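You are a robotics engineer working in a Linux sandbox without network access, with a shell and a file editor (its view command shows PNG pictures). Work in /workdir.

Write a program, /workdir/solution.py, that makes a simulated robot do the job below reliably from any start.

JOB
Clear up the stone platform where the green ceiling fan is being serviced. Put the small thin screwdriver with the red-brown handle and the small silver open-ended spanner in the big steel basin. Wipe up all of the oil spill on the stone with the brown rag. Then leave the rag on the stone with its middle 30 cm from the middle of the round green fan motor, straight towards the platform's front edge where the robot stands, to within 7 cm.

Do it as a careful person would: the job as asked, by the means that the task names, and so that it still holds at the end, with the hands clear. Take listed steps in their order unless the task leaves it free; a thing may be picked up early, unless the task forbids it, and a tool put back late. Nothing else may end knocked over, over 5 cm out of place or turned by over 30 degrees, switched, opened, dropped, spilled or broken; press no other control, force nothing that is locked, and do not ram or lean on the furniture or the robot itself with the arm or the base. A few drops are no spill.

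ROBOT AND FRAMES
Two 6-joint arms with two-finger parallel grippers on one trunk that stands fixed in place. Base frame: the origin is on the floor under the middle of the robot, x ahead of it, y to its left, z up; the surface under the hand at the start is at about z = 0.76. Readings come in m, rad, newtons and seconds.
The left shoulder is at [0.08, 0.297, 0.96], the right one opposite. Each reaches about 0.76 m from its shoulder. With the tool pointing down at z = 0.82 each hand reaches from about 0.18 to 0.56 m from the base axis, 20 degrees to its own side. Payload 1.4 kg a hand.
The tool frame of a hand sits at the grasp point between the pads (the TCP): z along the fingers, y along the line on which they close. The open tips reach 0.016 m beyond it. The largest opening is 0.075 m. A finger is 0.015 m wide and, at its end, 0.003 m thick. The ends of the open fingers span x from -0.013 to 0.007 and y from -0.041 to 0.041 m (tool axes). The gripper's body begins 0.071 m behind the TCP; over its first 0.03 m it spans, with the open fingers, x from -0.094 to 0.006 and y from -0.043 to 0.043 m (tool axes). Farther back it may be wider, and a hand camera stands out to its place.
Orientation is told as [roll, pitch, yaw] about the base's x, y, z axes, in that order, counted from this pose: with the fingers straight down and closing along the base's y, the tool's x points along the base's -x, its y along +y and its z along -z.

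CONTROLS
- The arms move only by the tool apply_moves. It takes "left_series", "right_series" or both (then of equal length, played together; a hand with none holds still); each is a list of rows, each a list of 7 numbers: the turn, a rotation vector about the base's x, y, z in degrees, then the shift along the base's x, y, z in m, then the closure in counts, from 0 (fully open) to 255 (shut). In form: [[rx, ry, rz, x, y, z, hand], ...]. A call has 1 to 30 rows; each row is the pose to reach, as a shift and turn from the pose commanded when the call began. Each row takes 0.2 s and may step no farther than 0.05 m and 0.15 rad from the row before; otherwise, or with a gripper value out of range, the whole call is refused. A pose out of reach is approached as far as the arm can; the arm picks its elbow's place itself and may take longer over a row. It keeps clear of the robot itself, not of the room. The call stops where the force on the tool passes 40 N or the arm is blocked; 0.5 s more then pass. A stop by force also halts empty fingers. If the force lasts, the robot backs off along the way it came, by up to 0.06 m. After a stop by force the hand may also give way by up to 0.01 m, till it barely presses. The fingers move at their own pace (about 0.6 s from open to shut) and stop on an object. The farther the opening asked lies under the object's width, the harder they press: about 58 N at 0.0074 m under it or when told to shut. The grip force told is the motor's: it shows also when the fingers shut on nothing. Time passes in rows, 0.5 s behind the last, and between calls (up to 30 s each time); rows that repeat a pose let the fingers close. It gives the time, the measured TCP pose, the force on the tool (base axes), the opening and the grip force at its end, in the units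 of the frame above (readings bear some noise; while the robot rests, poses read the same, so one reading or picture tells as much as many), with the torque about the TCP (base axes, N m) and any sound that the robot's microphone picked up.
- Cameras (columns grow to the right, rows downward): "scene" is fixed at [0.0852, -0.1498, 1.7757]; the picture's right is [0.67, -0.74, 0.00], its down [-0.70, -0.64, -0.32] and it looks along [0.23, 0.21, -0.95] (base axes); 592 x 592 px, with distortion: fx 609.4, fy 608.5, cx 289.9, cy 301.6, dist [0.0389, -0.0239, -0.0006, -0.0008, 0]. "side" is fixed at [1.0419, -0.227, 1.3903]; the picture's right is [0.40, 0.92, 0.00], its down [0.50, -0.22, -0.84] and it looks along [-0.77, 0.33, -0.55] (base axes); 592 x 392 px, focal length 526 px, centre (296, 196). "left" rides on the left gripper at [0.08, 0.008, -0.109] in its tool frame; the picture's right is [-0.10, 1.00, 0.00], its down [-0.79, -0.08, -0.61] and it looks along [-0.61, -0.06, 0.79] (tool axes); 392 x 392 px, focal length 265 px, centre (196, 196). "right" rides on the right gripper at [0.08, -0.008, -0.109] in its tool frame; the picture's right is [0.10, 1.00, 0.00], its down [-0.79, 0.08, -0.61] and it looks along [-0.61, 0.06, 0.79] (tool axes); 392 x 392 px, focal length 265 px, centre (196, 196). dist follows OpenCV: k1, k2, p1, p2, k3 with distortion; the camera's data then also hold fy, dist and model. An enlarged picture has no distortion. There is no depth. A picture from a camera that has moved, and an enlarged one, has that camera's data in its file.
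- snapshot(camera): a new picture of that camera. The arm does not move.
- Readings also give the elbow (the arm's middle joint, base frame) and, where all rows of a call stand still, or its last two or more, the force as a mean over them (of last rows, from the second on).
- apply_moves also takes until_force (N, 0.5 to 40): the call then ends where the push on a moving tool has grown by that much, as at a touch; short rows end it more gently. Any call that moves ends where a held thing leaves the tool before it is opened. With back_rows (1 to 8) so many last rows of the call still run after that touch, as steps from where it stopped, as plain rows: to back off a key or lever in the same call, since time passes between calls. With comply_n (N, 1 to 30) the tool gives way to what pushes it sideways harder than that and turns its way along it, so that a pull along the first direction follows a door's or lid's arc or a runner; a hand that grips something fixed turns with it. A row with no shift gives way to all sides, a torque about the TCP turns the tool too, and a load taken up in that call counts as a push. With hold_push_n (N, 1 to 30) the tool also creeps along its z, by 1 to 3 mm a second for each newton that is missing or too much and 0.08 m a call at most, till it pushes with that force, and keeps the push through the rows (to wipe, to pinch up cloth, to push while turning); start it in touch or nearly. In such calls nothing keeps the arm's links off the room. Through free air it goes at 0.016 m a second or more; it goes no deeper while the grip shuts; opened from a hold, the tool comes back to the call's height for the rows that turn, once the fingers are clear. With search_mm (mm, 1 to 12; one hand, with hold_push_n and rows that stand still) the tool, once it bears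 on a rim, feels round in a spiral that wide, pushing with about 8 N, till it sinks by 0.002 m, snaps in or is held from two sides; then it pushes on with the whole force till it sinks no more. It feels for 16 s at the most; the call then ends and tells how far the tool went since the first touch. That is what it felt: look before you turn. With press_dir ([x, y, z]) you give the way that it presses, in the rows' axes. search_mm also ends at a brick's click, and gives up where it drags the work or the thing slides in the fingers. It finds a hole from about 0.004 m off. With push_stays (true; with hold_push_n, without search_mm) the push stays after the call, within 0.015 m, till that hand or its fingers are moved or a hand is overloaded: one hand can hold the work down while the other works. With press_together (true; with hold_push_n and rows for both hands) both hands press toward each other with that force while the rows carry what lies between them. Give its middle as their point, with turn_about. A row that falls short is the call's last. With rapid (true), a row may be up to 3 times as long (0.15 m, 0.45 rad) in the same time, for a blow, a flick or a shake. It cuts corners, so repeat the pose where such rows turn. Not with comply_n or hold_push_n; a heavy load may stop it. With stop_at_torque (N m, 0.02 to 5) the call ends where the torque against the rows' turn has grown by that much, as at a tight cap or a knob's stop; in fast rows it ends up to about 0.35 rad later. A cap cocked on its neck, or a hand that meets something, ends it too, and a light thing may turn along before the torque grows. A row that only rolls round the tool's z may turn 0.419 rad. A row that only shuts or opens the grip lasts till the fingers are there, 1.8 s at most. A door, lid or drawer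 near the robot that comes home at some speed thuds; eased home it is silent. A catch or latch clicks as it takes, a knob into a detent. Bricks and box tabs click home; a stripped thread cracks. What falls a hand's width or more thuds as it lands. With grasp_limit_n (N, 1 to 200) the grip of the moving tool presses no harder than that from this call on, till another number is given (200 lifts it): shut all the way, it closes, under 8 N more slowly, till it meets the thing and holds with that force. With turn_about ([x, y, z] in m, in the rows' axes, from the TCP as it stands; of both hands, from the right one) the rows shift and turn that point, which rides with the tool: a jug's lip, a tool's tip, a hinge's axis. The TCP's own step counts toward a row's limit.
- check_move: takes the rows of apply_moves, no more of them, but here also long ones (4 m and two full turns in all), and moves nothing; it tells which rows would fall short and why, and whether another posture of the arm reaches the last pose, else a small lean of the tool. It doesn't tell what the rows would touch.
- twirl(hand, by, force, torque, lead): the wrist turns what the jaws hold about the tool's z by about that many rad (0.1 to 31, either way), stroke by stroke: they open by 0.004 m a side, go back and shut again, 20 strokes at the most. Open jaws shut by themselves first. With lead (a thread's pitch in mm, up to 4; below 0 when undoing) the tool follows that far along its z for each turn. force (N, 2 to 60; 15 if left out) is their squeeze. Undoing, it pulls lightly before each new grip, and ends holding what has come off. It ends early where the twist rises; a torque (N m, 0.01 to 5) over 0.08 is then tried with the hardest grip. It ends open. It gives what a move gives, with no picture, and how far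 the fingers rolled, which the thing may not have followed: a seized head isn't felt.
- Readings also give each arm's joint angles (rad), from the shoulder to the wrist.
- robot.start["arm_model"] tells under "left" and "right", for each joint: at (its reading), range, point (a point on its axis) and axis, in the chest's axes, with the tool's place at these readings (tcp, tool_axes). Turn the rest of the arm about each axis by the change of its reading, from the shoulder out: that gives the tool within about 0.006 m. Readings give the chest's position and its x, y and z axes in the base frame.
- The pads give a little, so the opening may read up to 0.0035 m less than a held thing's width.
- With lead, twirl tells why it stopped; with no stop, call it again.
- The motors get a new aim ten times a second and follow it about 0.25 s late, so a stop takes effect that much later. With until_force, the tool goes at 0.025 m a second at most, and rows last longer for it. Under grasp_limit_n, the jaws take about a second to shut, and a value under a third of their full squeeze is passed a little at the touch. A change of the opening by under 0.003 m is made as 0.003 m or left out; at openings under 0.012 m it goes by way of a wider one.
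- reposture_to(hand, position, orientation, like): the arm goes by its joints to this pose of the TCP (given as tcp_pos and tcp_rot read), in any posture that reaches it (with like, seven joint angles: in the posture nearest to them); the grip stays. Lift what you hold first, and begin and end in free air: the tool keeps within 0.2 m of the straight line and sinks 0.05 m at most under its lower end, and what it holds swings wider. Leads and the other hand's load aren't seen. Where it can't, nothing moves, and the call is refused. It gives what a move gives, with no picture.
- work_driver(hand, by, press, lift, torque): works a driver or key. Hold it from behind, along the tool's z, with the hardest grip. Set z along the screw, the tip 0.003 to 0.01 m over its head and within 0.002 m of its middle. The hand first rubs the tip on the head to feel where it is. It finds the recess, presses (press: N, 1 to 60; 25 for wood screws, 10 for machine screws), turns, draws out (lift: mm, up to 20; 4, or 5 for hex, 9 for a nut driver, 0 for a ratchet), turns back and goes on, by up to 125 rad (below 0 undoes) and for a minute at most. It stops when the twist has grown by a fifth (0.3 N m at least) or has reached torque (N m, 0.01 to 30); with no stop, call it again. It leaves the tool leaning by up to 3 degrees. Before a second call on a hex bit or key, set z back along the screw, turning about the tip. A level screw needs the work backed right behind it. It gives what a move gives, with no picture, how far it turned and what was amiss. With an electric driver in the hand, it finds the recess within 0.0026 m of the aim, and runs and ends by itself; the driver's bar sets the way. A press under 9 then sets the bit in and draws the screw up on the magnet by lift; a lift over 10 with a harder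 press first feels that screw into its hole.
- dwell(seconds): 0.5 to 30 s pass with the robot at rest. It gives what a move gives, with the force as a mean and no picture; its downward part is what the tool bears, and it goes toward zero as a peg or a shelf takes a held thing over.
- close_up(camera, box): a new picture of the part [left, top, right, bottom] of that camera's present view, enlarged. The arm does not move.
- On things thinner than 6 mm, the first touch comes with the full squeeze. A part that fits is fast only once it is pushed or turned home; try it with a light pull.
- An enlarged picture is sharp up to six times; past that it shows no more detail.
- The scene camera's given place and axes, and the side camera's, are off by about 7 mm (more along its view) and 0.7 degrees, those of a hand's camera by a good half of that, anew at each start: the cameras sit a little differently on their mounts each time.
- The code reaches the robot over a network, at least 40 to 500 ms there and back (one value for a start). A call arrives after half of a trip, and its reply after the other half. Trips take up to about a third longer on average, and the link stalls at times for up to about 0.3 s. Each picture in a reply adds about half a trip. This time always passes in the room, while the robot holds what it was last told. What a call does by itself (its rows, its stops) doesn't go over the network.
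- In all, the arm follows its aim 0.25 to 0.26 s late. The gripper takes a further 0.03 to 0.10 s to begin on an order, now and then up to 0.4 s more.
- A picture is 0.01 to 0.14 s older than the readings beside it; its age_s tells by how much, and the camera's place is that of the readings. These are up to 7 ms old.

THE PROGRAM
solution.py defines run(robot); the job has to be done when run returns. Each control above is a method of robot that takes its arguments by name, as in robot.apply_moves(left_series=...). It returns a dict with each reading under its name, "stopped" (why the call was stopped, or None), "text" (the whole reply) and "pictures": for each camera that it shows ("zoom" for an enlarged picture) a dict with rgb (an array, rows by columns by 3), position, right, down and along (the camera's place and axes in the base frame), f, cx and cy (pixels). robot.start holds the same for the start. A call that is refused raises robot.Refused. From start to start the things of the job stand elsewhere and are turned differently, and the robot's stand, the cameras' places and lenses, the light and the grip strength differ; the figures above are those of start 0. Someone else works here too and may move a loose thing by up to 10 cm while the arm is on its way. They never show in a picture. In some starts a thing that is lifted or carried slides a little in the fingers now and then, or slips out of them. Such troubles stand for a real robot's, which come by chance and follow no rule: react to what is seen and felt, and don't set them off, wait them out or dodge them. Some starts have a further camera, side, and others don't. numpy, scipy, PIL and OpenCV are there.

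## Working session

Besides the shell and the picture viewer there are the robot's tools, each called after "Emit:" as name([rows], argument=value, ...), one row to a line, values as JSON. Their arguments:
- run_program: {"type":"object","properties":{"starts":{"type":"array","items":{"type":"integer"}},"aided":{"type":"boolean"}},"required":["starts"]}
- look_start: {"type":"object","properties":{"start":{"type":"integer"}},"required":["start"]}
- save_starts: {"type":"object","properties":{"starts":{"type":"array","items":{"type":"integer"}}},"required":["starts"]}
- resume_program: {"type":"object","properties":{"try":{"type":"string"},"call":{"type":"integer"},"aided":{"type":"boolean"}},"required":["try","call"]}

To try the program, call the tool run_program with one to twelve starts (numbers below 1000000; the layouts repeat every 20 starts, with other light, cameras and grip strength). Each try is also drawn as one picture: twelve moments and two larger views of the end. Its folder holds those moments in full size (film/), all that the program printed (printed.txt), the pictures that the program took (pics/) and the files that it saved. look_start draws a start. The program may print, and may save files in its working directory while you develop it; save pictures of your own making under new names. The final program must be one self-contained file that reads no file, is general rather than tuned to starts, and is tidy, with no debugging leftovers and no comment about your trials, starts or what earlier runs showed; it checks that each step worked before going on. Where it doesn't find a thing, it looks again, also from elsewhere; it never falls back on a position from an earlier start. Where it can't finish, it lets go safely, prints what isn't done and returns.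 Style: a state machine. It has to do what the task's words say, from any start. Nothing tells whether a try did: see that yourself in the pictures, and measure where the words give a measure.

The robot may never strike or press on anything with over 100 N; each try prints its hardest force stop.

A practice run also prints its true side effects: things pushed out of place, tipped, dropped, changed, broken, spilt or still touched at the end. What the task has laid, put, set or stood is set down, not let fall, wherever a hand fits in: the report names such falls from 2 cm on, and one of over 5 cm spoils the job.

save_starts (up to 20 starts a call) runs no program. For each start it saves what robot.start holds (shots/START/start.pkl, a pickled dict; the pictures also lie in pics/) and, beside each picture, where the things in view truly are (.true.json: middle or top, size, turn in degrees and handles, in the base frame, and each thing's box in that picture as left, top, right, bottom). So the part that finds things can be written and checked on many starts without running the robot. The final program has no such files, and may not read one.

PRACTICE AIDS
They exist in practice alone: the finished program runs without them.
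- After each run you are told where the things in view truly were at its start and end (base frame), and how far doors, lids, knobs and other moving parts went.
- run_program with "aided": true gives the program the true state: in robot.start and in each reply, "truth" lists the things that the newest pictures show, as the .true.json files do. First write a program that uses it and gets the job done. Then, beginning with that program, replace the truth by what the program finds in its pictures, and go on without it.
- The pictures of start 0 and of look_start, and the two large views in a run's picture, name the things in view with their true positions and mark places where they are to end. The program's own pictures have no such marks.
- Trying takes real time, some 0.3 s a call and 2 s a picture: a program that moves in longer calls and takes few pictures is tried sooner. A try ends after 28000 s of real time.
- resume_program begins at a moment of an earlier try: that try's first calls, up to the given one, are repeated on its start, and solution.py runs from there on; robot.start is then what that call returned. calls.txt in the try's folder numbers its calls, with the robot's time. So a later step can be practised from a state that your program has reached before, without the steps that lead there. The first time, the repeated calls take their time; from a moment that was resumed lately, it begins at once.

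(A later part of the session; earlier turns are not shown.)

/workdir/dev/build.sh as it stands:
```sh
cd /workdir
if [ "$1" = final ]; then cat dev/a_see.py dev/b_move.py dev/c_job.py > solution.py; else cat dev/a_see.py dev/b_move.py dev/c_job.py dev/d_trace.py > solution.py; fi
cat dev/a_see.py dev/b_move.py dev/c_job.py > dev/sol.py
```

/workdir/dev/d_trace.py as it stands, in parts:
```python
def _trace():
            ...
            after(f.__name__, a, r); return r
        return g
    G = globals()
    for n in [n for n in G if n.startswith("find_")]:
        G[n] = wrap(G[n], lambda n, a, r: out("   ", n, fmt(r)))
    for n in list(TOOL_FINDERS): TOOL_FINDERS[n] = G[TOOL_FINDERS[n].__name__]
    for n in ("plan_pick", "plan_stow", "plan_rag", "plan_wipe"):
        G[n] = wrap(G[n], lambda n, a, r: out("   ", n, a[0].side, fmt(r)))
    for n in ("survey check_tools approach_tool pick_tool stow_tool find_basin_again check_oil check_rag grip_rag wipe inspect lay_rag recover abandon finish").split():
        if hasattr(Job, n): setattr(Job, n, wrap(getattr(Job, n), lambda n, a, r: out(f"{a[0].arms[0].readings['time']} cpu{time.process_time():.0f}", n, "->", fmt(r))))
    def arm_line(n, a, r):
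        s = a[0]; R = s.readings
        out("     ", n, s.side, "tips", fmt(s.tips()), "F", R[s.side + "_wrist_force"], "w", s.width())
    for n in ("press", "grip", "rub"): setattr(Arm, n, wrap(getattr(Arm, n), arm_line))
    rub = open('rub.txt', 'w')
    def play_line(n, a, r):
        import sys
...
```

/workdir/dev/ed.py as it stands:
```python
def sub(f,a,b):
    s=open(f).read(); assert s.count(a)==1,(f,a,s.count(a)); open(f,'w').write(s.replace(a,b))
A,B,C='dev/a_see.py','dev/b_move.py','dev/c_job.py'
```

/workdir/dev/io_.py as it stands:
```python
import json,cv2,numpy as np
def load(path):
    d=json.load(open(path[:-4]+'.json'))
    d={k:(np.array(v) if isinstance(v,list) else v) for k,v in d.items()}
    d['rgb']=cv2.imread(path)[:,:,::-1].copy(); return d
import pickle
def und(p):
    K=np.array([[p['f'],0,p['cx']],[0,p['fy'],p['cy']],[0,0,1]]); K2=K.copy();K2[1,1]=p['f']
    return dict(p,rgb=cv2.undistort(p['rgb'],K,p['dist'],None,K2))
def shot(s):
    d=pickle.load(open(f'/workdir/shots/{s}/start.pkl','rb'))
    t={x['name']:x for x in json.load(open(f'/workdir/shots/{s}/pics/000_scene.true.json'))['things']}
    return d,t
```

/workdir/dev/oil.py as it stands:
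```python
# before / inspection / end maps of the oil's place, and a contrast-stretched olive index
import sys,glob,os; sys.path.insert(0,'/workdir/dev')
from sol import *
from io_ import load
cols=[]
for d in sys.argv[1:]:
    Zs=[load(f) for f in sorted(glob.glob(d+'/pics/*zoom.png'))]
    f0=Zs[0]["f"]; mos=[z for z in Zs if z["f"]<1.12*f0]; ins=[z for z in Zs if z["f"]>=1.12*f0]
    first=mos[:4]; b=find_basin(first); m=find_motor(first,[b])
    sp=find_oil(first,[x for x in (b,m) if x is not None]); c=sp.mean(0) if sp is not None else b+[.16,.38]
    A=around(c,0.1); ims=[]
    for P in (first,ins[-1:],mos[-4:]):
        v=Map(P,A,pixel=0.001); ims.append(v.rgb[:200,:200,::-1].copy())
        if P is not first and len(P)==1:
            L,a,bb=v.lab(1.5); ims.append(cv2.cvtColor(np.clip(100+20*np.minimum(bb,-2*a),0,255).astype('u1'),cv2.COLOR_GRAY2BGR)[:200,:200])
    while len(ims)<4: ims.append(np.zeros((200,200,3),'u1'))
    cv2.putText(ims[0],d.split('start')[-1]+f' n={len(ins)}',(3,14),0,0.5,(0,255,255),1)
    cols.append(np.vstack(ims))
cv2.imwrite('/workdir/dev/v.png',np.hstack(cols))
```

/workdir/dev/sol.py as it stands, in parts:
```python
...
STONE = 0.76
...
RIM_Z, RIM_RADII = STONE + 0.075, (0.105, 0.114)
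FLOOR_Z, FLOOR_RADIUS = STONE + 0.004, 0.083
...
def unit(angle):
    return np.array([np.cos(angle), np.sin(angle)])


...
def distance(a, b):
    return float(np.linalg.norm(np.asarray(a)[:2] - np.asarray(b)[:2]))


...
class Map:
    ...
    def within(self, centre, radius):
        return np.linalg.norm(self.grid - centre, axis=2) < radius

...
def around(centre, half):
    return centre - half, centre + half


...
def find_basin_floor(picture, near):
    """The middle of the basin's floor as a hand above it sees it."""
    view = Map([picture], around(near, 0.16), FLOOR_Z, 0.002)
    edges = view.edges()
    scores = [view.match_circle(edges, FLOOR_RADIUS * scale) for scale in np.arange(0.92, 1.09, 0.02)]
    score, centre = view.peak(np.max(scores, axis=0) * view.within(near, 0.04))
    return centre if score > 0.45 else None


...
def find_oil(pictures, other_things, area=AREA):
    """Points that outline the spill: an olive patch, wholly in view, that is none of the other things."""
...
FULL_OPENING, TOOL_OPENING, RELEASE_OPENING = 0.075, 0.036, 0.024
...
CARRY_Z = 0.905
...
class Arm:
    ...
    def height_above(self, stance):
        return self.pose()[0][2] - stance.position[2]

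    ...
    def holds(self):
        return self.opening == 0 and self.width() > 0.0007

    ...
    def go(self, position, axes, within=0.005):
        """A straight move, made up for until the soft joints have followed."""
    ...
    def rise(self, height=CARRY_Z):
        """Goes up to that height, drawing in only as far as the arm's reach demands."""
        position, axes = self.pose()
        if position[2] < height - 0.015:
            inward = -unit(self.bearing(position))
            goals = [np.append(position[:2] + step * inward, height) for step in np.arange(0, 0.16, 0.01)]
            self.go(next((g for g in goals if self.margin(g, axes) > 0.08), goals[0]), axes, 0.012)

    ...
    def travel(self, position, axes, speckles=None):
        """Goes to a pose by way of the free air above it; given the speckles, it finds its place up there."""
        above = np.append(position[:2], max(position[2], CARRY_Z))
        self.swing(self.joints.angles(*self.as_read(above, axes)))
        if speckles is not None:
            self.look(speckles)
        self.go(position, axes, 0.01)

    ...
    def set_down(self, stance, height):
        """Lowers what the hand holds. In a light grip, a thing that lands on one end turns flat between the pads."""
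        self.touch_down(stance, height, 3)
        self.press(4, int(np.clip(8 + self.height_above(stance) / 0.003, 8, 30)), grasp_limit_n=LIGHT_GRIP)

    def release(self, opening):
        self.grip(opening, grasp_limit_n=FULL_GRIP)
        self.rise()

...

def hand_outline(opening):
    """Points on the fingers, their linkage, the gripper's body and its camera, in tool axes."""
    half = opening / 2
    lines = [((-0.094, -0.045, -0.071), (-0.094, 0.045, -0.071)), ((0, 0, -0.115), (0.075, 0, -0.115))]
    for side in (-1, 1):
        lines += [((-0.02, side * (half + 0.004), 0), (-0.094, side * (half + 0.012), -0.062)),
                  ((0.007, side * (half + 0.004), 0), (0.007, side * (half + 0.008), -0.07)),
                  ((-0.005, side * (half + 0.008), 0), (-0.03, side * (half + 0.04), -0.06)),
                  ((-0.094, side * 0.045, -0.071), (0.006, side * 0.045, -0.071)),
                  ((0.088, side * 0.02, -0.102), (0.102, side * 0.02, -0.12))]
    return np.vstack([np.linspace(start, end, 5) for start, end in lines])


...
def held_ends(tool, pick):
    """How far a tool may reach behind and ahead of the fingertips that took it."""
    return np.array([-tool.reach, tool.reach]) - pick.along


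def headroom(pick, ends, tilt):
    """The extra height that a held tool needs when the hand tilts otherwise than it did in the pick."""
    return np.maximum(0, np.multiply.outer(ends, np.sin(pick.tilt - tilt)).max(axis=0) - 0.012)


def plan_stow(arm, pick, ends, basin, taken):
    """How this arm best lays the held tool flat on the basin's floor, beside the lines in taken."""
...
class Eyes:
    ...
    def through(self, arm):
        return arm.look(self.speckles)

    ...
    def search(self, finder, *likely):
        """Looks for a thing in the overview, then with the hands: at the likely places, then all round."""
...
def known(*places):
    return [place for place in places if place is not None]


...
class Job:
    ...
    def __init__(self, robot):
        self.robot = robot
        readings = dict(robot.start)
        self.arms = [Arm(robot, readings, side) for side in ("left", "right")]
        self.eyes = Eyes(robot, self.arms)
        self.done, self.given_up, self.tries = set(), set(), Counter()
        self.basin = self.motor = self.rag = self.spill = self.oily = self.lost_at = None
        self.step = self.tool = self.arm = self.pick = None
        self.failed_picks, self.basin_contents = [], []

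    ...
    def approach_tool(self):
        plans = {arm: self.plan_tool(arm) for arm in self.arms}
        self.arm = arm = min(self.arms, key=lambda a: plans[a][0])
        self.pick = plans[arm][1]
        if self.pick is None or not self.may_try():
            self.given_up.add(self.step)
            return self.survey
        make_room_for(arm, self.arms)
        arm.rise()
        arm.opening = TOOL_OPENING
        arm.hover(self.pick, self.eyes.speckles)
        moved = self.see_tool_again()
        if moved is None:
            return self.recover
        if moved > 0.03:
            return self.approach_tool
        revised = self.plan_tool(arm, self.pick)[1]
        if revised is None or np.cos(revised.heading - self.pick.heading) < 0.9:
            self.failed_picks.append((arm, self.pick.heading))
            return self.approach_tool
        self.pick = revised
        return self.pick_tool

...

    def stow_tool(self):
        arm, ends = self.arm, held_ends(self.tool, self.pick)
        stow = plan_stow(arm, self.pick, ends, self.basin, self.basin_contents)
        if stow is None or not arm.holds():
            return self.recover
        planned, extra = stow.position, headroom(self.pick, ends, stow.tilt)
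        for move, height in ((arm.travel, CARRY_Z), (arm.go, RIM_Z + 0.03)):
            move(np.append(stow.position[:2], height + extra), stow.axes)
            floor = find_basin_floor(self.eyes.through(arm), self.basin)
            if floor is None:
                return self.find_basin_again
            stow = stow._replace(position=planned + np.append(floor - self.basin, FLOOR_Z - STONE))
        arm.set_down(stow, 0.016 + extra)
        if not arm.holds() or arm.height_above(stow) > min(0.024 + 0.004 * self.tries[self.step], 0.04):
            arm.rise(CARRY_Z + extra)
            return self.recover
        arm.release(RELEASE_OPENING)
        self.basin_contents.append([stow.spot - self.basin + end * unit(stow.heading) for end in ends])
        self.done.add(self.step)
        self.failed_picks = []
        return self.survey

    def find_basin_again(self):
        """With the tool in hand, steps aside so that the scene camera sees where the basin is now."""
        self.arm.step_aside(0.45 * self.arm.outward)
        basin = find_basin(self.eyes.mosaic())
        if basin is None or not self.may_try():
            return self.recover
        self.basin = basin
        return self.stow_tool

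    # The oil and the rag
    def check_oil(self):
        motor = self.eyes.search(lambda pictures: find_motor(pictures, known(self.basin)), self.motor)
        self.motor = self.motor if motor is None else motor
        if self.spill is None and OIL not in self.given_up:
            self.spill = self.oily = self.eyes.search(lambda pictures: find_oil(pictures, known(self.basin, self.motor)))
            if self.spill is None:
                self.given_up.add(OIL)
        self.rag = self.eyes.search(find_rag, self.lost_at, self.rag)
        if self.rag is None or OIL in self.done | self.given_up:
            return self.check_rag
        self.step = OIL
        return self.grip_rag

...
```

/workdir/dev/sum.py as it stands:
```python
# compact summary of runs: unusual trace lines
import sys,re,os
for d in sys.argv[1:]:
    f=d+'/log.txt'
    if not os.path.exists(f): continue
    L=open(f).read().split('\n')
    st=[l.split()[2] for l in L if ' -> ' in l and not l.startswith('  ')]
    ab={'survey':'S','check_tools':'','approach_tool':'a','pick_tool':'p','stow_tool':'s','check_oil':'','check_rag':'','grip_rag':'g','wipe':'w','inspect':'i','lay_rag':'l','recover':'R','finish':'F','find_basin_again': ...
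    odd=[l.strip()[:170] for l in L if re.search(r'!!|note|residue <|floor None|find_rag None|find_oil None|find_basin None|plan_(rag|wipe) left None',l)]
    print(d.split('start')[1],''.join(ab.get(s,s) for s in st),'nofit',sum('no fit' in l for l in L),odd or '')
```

View /workdir/dev/v.png

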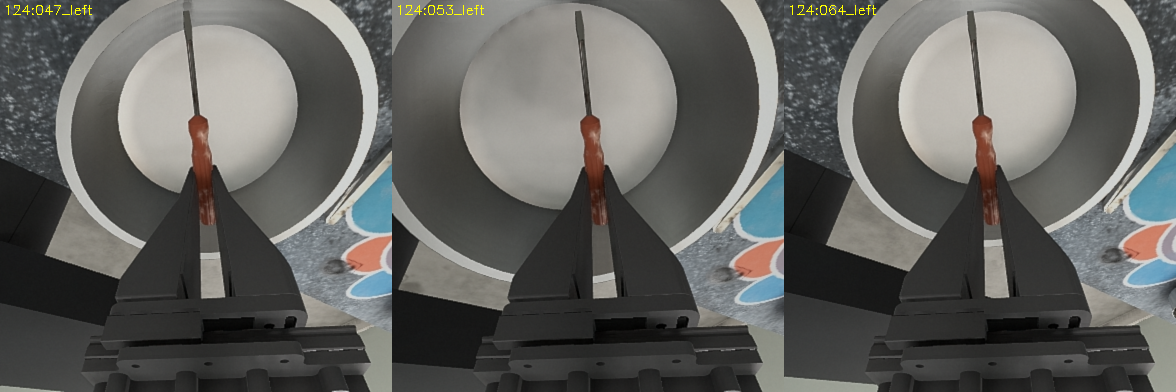

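```bash
cd /workdir && python3 - <<'E'
exec(open('dev/ed.py').read())
sub(A,"view.within(near, 0.04))","view.within(near, 0.06))")
sub(A,"around(near, 0.16), FLOOR_Z","around(near, 0.17), FLOOR_Z")
s=open(C).read(); i=s.index("    def stow_tool(self):"); j=s.index("        self.done.add(self.step)\n        self.failed_picks = []")
open(C,'w').write(s[:i]+'''    def carry_tool(self):
        """Brings the tool over the basin. The hand sees little stone there, so it goes by the basin's floor."""
        arm, ends, self.floor = self.arm, held_ends(self.tool, self.pick), self.basin
        for _ in range(3):
            aim = self.floor
            stow = plan_stow(arm, self.pick, ends, aim, self.basin_contents)
            if stow is None or not arm.holds():
                return self.recover
            arm.travel(np.append(stow.position[:2], CARRY_Z + headroom(self.pick, ends, stow.tilt)), stow.axes)
            self.floor = find_basin_floor(self.eyes.through(arm), aim)
            if self.floor is None:
                return self.find_basin_again
            if distance(self.floor, aim) < 0.02:
                break
        self.stow = shifted(stow, self.floor - aim)
        return self.stow_tool

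    def stow_tool(self):
        arm, ends, stow = self.arm, held_ends(self.tool, self.pick), self.stow
        extra = headroom(self.pick, ends, stow.tilt)
        arm.go(np.append(stow.position[:2], RIM_Z + 0.03 + extra), stow.axes)
        floor = find_basin_floor(self.eyes.through(arm), self.floor)
        if floor is None:
            arm.rise(CARRY_Z + extra)
            return self.find_basin_again
        stow = shifted(stow, floor - self.floor, FLOOR_Z - STONE)
        arm.set_down(stow, 0.016 + extra)
        if not arm.holds() or arm.height_above(stow) > min(0.024 + 0.004 * self.tries[self.step], 0.04):
            arm.rise(CARRY_Z + extra)
            return self.recover
        arm.release(RELEASE_OPENING)
        self.basin_contents.append([stow.spot - floor + end * unit(stow.heading) for end in ends])
'''+s[j:])
sub(C,'''        arm.rise()
        return self.stow_tool
''','''        arm.rise()
        return self.carry_tool
''')
sub(C,'''        self.basin = basin
        return self.stow_tool
''','''        self.basin = basin
        return self.carry_tool
''')
sub(C,"self.step = self.tool = self.arm = self.pick = None","self.step = self.tool = self.arm = self.pick = self.stow = self.floor = None")
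sub(C,'''            self.spill = self.oily = self.eyes.search(lambda pictures: find_oil(pictures, known(self.basin, self.motor)))
''','''            things = known(self.basin, self.motor)
            self.spill = self.oily = self.eyes.search(lambda pictures: find_oil(pictures, things))
''')
sub(B,'''def hand_outline(opening):''','''def shifted(stance, way, up=0.0):
    return stance._replace(spot=stance.spot + way, position=stance.position + np.append(way, up))


def hand_outline(opening):''')
E
sed -i 's/pick_tool stow_tool find/pick_tool carry_tool stow_tool find/' dev/d_trace.py; sed -i "s/'stow_tool':'s'/'stow_tool':'s','carry_tool':'c'/" dev/sum.py
sh dev/build.sh; awk 'length>120{print FILENAME": "FNR": "length}' dev/[abc]_*.py; python3 -m pyflakes dev/sol.py 2>&1 | head; python3 dev/oil.py runs/020_start12[0-9] && cp dev/v.png dev/va.png; python3 dev/oil.py runs/020_start13[06] runs/016* runs/014_start139; python3 -c "
import cv2,numpy as np
a,b=cv2.imread('dev/va.png'),cv2.imread('dev/v.png'); f=lambda x:np.vstack([x[:400],x[600:]])
cv2.imwrite('dev/v.png',cv2.resize(np.hstack([f(a),f(b)]),None,fx=.6,fy=.6,interpolation=cv2.INTER_AREA))"
```

```text
python3.13: No module named pyflakes
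```

View /workdir/dev/v.png

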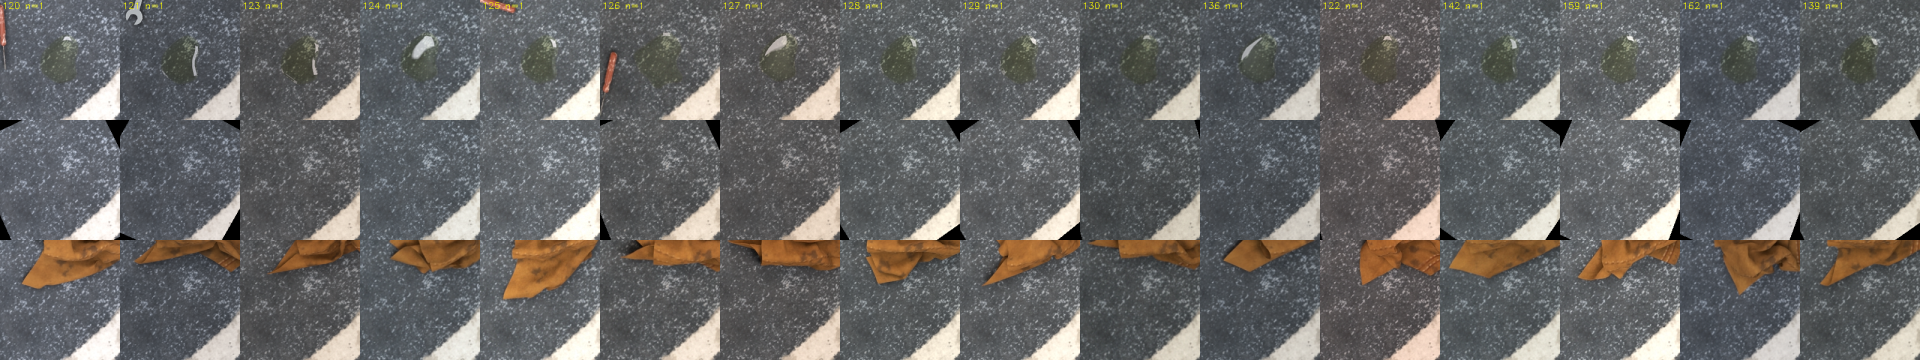

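Emit:
run_program(starts=[124,133,131,134,135,137,138,172])

```text
start 124: the program ran to its end; ended at 209 s after 135 calls; force stops 0; side effects: none; picture: runs/021_start124/film.png
truly, at the start (base frame, m): small spanner middle [0.449, 0.075, 0.762], turned 94.0 degrees; steel basin middle [0.39, -0.13, 0.797], turned -90.0 degrees; small screwdriver middle [0.352, 0.146, 0.765], turned -100.0 degrees; brown rag middle [0.717, 0.05, 0.774], its own corners [[0.65, 0.143, 0.761], [0.646, -0.007, 0.761], [0.764, -0.001, 0.761], [0.797, 0.065, 0.761]], 45% lying open; platform middle top [0.6, 0.25, 0.76], turned -90.0 degrees; pry bar middle [0.558, -0.287, 0.767], turned -162.0 degrees; red pliers handle middle [0.668, -0.253, 0.773], turned to -0.0 degrees (shut 0.0, open 32.0); red pliers middle [0.66, -0.23, 0.77], turned -179.0 degrees; blue pliers handle middle [0.686, -0.19, 0.766], turned to 0.0 degrees (shut 0.0, open 32.0); blue pliers middle [0.671, -0.178, 0.766], turned -159.0 degrees; wire connector middle [0.785, -0.205, 0.772], turned -90.0 degrees; old bearing middle [0.781, -0.175, 0.769], turned -90.0 degrees; centre punch middle [0.81, -0.185, 0.802], turned 104.0 degrees; plastic jar middle [0.815, -0.183, 0.85], turned -90.0 degrees; steel parts dish middle [0.37, -0.72, 0.781], turned -90.0 degrees; green screwdriver middle [0.824, -0.181, 0.814], turned 103.0 degrees
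truly, at the end (base frame, m): small spanner middle [0.394, -0.105, 0.766], turned 178.0 degrees; steel basin middle [0.39, -0.13, 0.797], turned -90.0 degrees; small screwdriver middle [0.368, -0.126, 0.769], turned 165.0 degrees; brown rag middle [0.575, 0.156, 0.778], its own corners [[0.485, 0.153, 0.782], [0.473, 0.147, 0.761], [0.597, 0.14, 0.761], [0.593, 0.163, 0.761]], 28% lying open; platform middle top [0.6, 0.25, 0.76], turned -90.0 degrees; steel parts dish middle [0.37, -0.72, 0.781], turned -90.0 degrees
truly, parts that move: red pliers handle turns from 0 (shut) to 32 (open) degrees: -0 at the start, -0 to -0 on the way, -0 at the end; blue pliers handle turns from 0 (shut) to 32 (open) degrees: 0 at the start, 0 to 0 on the way, 0 at the end; second middle drawer unit drawer slides from 0 (shut) to 455 (open) mm: 0 at the start, 0 to 0 on the way, 0 at the end; third middle drawer unit drawer slides from 0 (shut) to 455 (open) mm: 0 at the start, 0 to 0 on the way, 0 at the end; green motor shaft turns from 0 (shut) to 360 (open) degrees: -0 at the start, -0 to -0 on the way, -0 at the end
The job is done.

start 133: the program ran to its end; ended at 235 s after 150 calls; force stops 0; side effects: none; picture: runs/021_start133/film.png
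truly, at the start (base frame, m): small spanner middle [0.558, 0.103, 0.762], turned 84.0 degrees; steel basin middle [0.39, -0.13, 0.797], turned -90.0 degrees; small screwdriver middle [0.406, 0.206, 0.765], turned 117.0 degrees; brown rag middle [0.717, 0.05, 0.774], its own corners [[0.65, 0.143, 0.761], [0.646, -0.007, 0.761], [0.764, -0.001, 0.761], [0.797, 0.065, 0.761]], 45% lying open; platform middle top [0.6, 0.25, 0.76], turned -90.0 degrees; pry bar middle [0.558, -0.287, 0.767], turned -162.0 degrees; red pliers handle middle [0.668, -0.253, 0.773], turned to -0.0 degrees (shut 0.0, open 32.0); red pliers middle [0.66, -0.23, 0.77], turned -179.0 degrees; blue pliers handle middle [0.686, -0.19, 0.766], turned to 0.0 degrees (shut 0.0, open 32.0); blue pliers middle [0.671, -0.178, 0.766], turned -159.0 degrees; wire connector middle [0.785, -0.205, 0.772], turned -90.0 degrees; old bearing middle [0.781, -0.175, 0.769], turned -90.0 degrees; hex nut middle [0.804, -0.217, 0.767], turned -65.0 degrees; centre punch middle [0.81, -0.185, 0.802], turned 104.0 degrees; plastic jar middle [0.815, -0.183, 0.85], turned -90.0 degrees; green screwdriver middle [0.824, -0.181, 0.814], turned 103.0 degrees
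truly, at the end (base frame, m): small spanner middle [0.407, -0.152, 0.766], turned 45.0 degrees; steel basin middle [0.389, -0.129, 0.797], turned -90.0 degrees; small screwdriver middle [0.364, -0.118, 0.769], turned -166.0 degrees; brown rag middle [0.583, 0.117, 0.776], its own corners [[0.565, 0.205, 0.767], [0.492, 0.148, 0.785], [0.571, 0.165, 0.761], [0.584, 0.177, 0.761]], 24% lying open; platform middle top [0.6, 0.25, 0.76], turned -90.0 degrees; steel parts dish middle [0.37, -0.72, 0.781], turned -90.0 degrees
truly, parts that move: red pliers handle turns from 0 (shut) to 32 (open) degrees: -0 at the start, -0 to -0 on the way, -0 at the end; blue pliers handle turns from 0 (shut) to 32 (open) degrees: 0 at the start, 0 to 0 on the way, 0 at the end; green motor shaft turns from 0 (shut) to 360 (open) degrees: -0 at the start, -0 to -0 on the way, -0 at the end
The job is done.

start 131: the program ran to its end; ended at 265 s after 161 calls; force stops 0; side effects: none; picture: runs/021_start131/film.png
truly, at the start (base frame, m): small spanner middle [0.524, 0.073, 0.762], turned 153.0 degrees; steel basin middle [0.39, -0.18, 0.797], turned -90.0 degrees; small screwdriver middle [0.403, 0.018, 0.765], turned -142.0 degrees; brown rag middle [0.717, -0.001, 0.774], its own corners [[0.65, 0.093, 0.761], [0.646, -0.058, 0.761], [0.764, -0.052, 0.761], [0.797, 0.015, 0.761]], 45% lying open; platform middle top [0.6, 0.2, 0.76], turned -90.0 degrees
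truly, at the end (base frame, m): small spanner middle [0.391, -0.165, 0.77], turned 179.0 degrees; steel basin middle [0.39, -0.18, 0.797], turned -90.0 degrees; small screwdriver middle [0.366, -0.181, 0.769], turned 164.0 degrees; brown rag middle [0.598, 0.081, 0.78], its own corners [[0.533, 0.093, 0.776], [0.526, 0.022, 0.765], [0.628, 0.125, 0.764], [0.602, 0.09, 0.767]], 22% lying open; platform middle top [0.6, 0.2, 0.76], turned -90.0 degrees; steel parts dish middle [0.37, -0.77, 0.781], turned -90.0 degrees; pry bar middle [0.558, -0.338, 0.767], turned -162.0 degrees
truly, parts that move: second middle drawer unit drawer slides from 0 (shut) to 455 (open) mm: 0 at the start, 0 to 0 on the way, 0 at the end; blue pliers handle turns from 0 (shut) to 32 (open) degrees: 0 at the start, 0 to 0 on the way, 0 at the end; red pliers handle turns from 0 (shut) to 32 (open) degrees: -0 at the start, -0 to -0 on the way, -0 at the end; third middle drawer unit drawer slides from 0 (shut) to 455 (open) mm: 0 at the start, 0 to 0 on the way, 0 at the end; green motor shaft turns from 0 (shut) to 360 (open) degrees: -0 at the start, -0 to -0 on the way, -0 at the end
The job is done.

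start 134: the program ran to its end; ended at 234 s after 144 calls; force stops 0; side effects: none; picture: runs/021_start134/film.png
truly, at the start (base frame, m): small spanner middle [0.51, -0.046, 0.762], turned -123.0 degrees; steel basin middle [0.34, -0.13, 0.797], turned -90.0 degrees; small screwdriver middle [0.373, 0.14, 0.765], turned -129.0 degrees; brown rag middle [0.667, 0.05, 0.774], its own corners [[0.6, 0.143, 0.761], [0.596, -0.007, 0.761], [0.714, -0.001, 0.761], [0.747, 0.065, 0.761]], 45% lying open; platform middle top [0.55, 0.25, 0.76], turned -90.0 degrees; pry bar middle [0.508, -0.287, 0.767], turned -162.0 degrees; red pliers handle middle [0.618, -0.253, 0.773], turned to -0.0 degrees (shut 0.0, open 32.0); red pliers middle [0.61, -0.23, 0.77], turned -179.0 degrees; blue pliers handle middle [0.636, -0.19, 0.766], turned to 0.0 degrees (shut 0.0, open 32.0); blue pliers middle [0.621, -0.178, 0.766], turned -159.0 degrees; wire connector middle [0.735, -0.205, 0.772], turned -90.0 degrees; old bearing middle [0.731, -0.175, 0.769], turned -90.0 degrees; hex nut middle [0.754, -0.217, 0.767], turned -65.0 degrees; centre punch middle [0.76, -0.185, 0.802], turned 104.0 degrees; plastic jar middle [0.765, -0.183, 0.85], turned -90.0 degrees; green screwdriver middle [0.774, -0.181, 0.814], turned 103.0 degrees
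truly, at the end (base frame, m): small spanner middle [0.333, -0.117, 0.766], turned -135.0 degrees; steel basin middle [0.34, -0.129, 0.797], turned -90.0 degrees; small screwdriver middle [0.369, -0.132, 0.769], turned 45.0 degrees; brown rag middle [0.522, 0.149, 0.772], its own corners [[0.413, 0.147, 0.761], [0.434, 0.122, 0.761], [0.573, 0.11, 0.761], [0.539, 0.179, 0.761]], 34% lying open; platform middle top [0.55, 0.25, 0.76], turned -90.0 degrees; steel parts dish middle [0.32, -0.72, 0.781], turned -90.0 degrees; pry bar middle [0.508, -0.287, 0.767], turned -162.0 degrees; grease tin middle [0.36, -0.88, 0.776], turned -90.0 degrees
truly, parts that move: red pliers handle turns from 0 (shut) to 32 (open) degrees: -0 at the start, -0 to -0 on the way, -0 at the end; blue pliers handle turns from 0 (shut) to 32 (open) degrees: 0 at the start, 0 to 0 on the way, 0 at the end; parts case latch turns from 0 (shut) to 90 (open) degrees: -0 at the start, -0 to -0 on the way, -0 at the end; green motor shaft turns from 0 (shut) to 360 (open) degrees: -0 at the start, -0 to -0 on the way, -0 at the end
The job is done.

start 135: the program ran to its end; ended at 247 s after 162 calls; force stops 0; side effects: none; picture: runs/021_start135/film.png
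truly, at the start (base frame, m): small spanner middle [0.414, 0.047, 0.762], turned 154.0 degrees; steel basin middle [0.29, -0.18, 0.797], turned -90.0 degrees; small screwdriver middle [0.293, 0.002, 0.765], turned -119.0 degrees; brown rag middle [0.617, 0.0, 0.774], its own corners [[0.55, 0.093, 0.761], [0.546, -0.058, 0.761], [0.664, -0.052, 0.761], [0.697, 0.015, 0.761]], 45% lying open; platform middle top [0.5, 0.2, 0.76], turned -90.0 degrees; pry bar middle [0.458, -0.338, 0.767], turned -162.0 degrees; blue pliers middle [0.571, -0.228, 0.766], turned -159.0 degrees; red pliers middle [0.56, -0.28, 0.77], turned -179.0 degrees; blue pliers handle middle [0.586, -0.24, 0.766], turned to 0.0 degrees (shut 0.0, open 32.0)
truly, at the end (base frame, m): small spanner middle [0.303, -0.204, 0.774], turned -135.0 degrees; steel basin middle [0.29, -0.18, 0.797], turned -90.0 degrees; small screwdriver middle [0.292, -0.206, 0.769], turned -89.0 degrees; brown rag middle [0.48, 0.087, 0.773], its own corners [[0.377, 0.154, 0.761], [0.437, 0.088, 0.761], [0.475, 0.092, 0.761], [0.511, 0.12, 0.761]], 37% lying open; platform middle top [0.5, 0.2, 0.76], turned -90.0 degrees; steel parts dish middle [0.27, -0.77, 0.781], turned -90.0 degrees; pry bar middle [0.458, -0.338, 0.767], turned -162.0 degrees
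truly, parts that move: blue pliers handle turns from 0 (shut) to 32 (open) degrees: 0 at the start, 0 to 0 on the way, 0 at the end; red pliers handle turns from 0 (shut) to 32 (open) degrees: -0 at the start, -0 to -0 on the way, -0 at the end; green motor shaft turns from 0 (shut) to 360 (open) degrees: -0 at the start, -0 to -0 on the way, -0 at the end
The job is done.

start 137: the program ran to its end; ended at 207 s after 139 calls; force stops 0; side effects: none; picture: runs/021_start137/film.png
truly, at the start (base frame, m): small spanner middle [0.577, 0.17, 0.762], turned 72.0 degrees; steel basin middle [0.39, -0.08, 0.797], turned -90.0 degrees; small screwdriver middle [0.47, 0.101, 0.765], turned -50.0 degrees; brown rag middle [0.717, 0.1, 0.774], its own corners [[0.65, 0.193, 0.761], [0.646, 0.043, 0.761], [0.764, 0.049, 0.761], [0.797, 0.115, 0.761]], 45% lying open; platform middle top [0.6, 0.3, 0.76], turned -90.0 degrees; pry bar middle [0.558, -0.237, 0.767], turned -162.0 degrees; red pliers handle middle [0.668, -0.203, 0.773], turned to -0.0 degrees (shut 0.0, open 32.0); red pliers middle [0.66, -0.18, 0.77], turned -179.0 degrees; blue pliers handle middle [0.686, -0.14, 0.766], turned to 0.0 degrees (shut 0.0, open 32.0); blue pliers middle [0.671, -0.128, 0.766], turned -159.0 degrees; wire connector middle [0.785, -0.155, 0.772], turned -90.0 degrees; old bearing middle [0.781, -0.125, 0.769], turned -90.0 degrees; hex nut middle [0.804, -0.167, 0.767], turned -65.0 degrees
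truly, at the end (base frame, m): small spanner middle [0.401, -0.101, 0.766], turned 30.0 degrees; steel basin middle [0.39, -0.079, 0.797], turned -90.0 degrees; small screwdriver middle [0.391, -0.056, 0.769], turned 30.0 degrees; brown rag middle [0.578, 0.185, 0.775], its own corners [[0.469, 0.231, 0.769], [0.507, 0.11, 0.761], [0.598, 0.141, 0.764], [0.614, 0.203, 0.761]], 34% lying open; platform middle top [0.6, 0.3, 0.76], turned -90.0 degrees; steel parts dish middle [0.37, -0.67, 0.781], turned -90.0 degrees; grease tin middle [0.41, -0.83, 0.776], turned -90.0 degrees
truly, parts that move: red pliers handle turns from 0 (shut) to 32 (open) degrees: -0 at the start, -0 to -0 on the way, -0 at the end; blue pliers handle turns from 0 (shut) to 32 (open) degrees: 0 at the start, 0 to 0 on the way, 0 at the end; green motor shaft turns from 0 (shut) to 360 (open) degrees: -0 at the start, -0 to -0 on the way, -0 at the end
The job is done.

start 138: the program ran to its end; ended at 208 s after 139 calls; force stops 0; side effects: none; picture: runs/021_start138/film.png
truly, at the start (base frame, m): small spanner middle [0.57, -0.054, 0.762], turned 61.0 degrees; steel basin middle [0.39, -0.13, 0.797], turned -90.0 degrees; small screwdriver middle [0.309, 0.083, 0.765], turned 147.0 degrees; brown rag middle [0.717, 0.049, 0.774], its own corners [[0.65, 0.143, 0.761], [0.646, -0.008, 0.761], [0.764, -0.002, 0.761], [0.797, 0.065, 0.761]], 45% lying open; platform middle top [0.6, 0.25, 0.76], turned -90.0 degrees; steel parts dish middle [0.37, -0.72, 0.781], turned -90.0 degrees; pry bar middle [0.558, -0.288, 0.767], turned -162.0 degrees
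truly, at the end (base frame, m): small spanner middle [0.406, -0.154, 0.77], turned 29.0 degrees; steel basin middle [0.39, -0.131, 0.797], turned -90.0 degrees; small screwdriver middle [0.411, -0.131, 0.769], turned -17.0 degrees; brown rag middle [0.579, 0.139, 0.775], its own corners [[0.588, 0.237, 0.772], [0.503, 0.061, 0.772], [0.593, 0.07, 0.766], [0.561, 0.179, 0.761]], 24% lying open; platform middle top [0.6, 0.25, 0.76], turned -90.0 degrees; steel parts dish middle [0.37, -0.72, 0.781], turned -90.0 degrees; pry bar middle [0.558, -0.288, 0.767], turned -162.0 degrees
truly, parts that move: second middle drawer unit drawer slides from 0 (shut) to 455 (open) mm: 0 at the start, 0 to 0 on the way, 0 at the end; blue pliers handle turns from 0 (shut) to 32 (open) degrees: 0 at the start, 0 to 0 on the way, 0 at the end; third middle drawer unit drawer slides from 0 (shut) to 455 (open) mm: 0 at the start, 0 to 0 on the way, 0 at the end; red pliers handle turns from 0 (shut) to 32 (open) degrees: -0 at the start, -0 to -0 on the way, -0 at the end; green motor shaft turns from 0 (shut) to 360 (open) degrees: -0 at the start, -0 to -0 on the way, -0 at the end
The job is done.

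start 172: the program ran to its end; ended at 280 s after 146 calls; force stops 0; side effects: none; picture: runs/021_start172/film.png
truly, at the start (base frame, m): small spanner middle [0.534, 0.221, 0.762], turned 147.0 degrees; steel basin middle [0.44, -0.03, 0.797], turned -90.0 degrees; small screwdriver middle [0.447, 0.169, 0.765], turned -94.0 degrees; brown rag middle [0.767, 0.15, 0.774], its own corners [[0.7, 0.243, 0.761], [0.696, 0.093, 0.761], [0.814, 0.099, 0.761], [0.847, 0.165, 0.761]], 45% lying open; platform middle top [0.65, 0.35, 0.76], turned -90.0 degrees; pry bar middle [0.608, -0.187, 0.767], turned -162.0 degrees; red pliers handle middle [0.718, -0.153, 0.773], turned to -0.0 degrees (shut 0.0, open 32.0); red pliers middle [0.71, -0.13, 0.77], turned -179.0 degrees; blue pliers handle middle [0.736, -0.09, 0.766], turned to 0.0 degrees (shut 0.0, open 32.0); blue pliers middle [0.721, -0.078, 0.766], turned -159.0 degrees
truly, at the end (base frame, m): small spanner middle [0.432, -0.023, 0.766], turned -150.0 degrees; steel basin middle [0.44, -0.03, 0.797], turned -90.0 degrees; small screwdriver middle [0.433, -0.054, 0.769], turned -150.0 degrees; brown rag middle [0.654, 0.224, 0.771], its own corners [[0.568, 0.259, 0.765], [0.607, 0.21, 0.778], [0.609, 0.2, 0.761], [0.64, 0.292, 0.762]], 33% lying open; platform middle top [0.65, 0.35, 0.76], turned -90.0 degrees; steel parts dish middle [0.42, -0.62, 0.781], turned -90.0 degrees; dusting brush middle [0.34, -0.84, 0.768], turned 82.0 degrees; grease tin middle [0.46, -0.78, 0.776], turned -90.0 degrees
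truly, parts that move: red pliers handle turns from 0 (shut) to 32 (open) degrees: -0 at the start, -0 to -0 on the way, -0 at the end; blue pliers handle turns from 0 (shut) to 32 (open) degrees: 0 at the start, 0 to 0 on the way, 0 at the end; second middle drawer unit drawer slides from 0 (shut) to 455 (open) mm: 0 at the start, 0 to 0 on the way, 0 at the end; green motor shaft turns from 0 (shut) to 360 (open) degrees: -0 at the start, -0 to -0 on the way, -0 at the end
The job is done.
```

```bash
cd /workdir && python3 dev/sum.py runs/021* | cut -c1-260 && python3 dev/oil.py runs/021_start*
```

```text
124 SapcsSapcsSgwilSF nofit 1 
131 SapcsSapcsSgwilSglSF nofit 1 
133 SapcsSapcsSgwilSF nofit 0 ['find_rag None']
134 SapcsSapcsSgwilSF nofit 2 
135 SapcsSapcsSgwilSF nofit 1 ['find_rag None', 'find_rag None', 'find_rag None', 'find_rag None']
137 SapcsSapcsSgwilSF nofit 2 
138 SapcsSapcsSgwilSF nofit 1 
172 SapapcsSapcsSgwilSF nofit 2 
```

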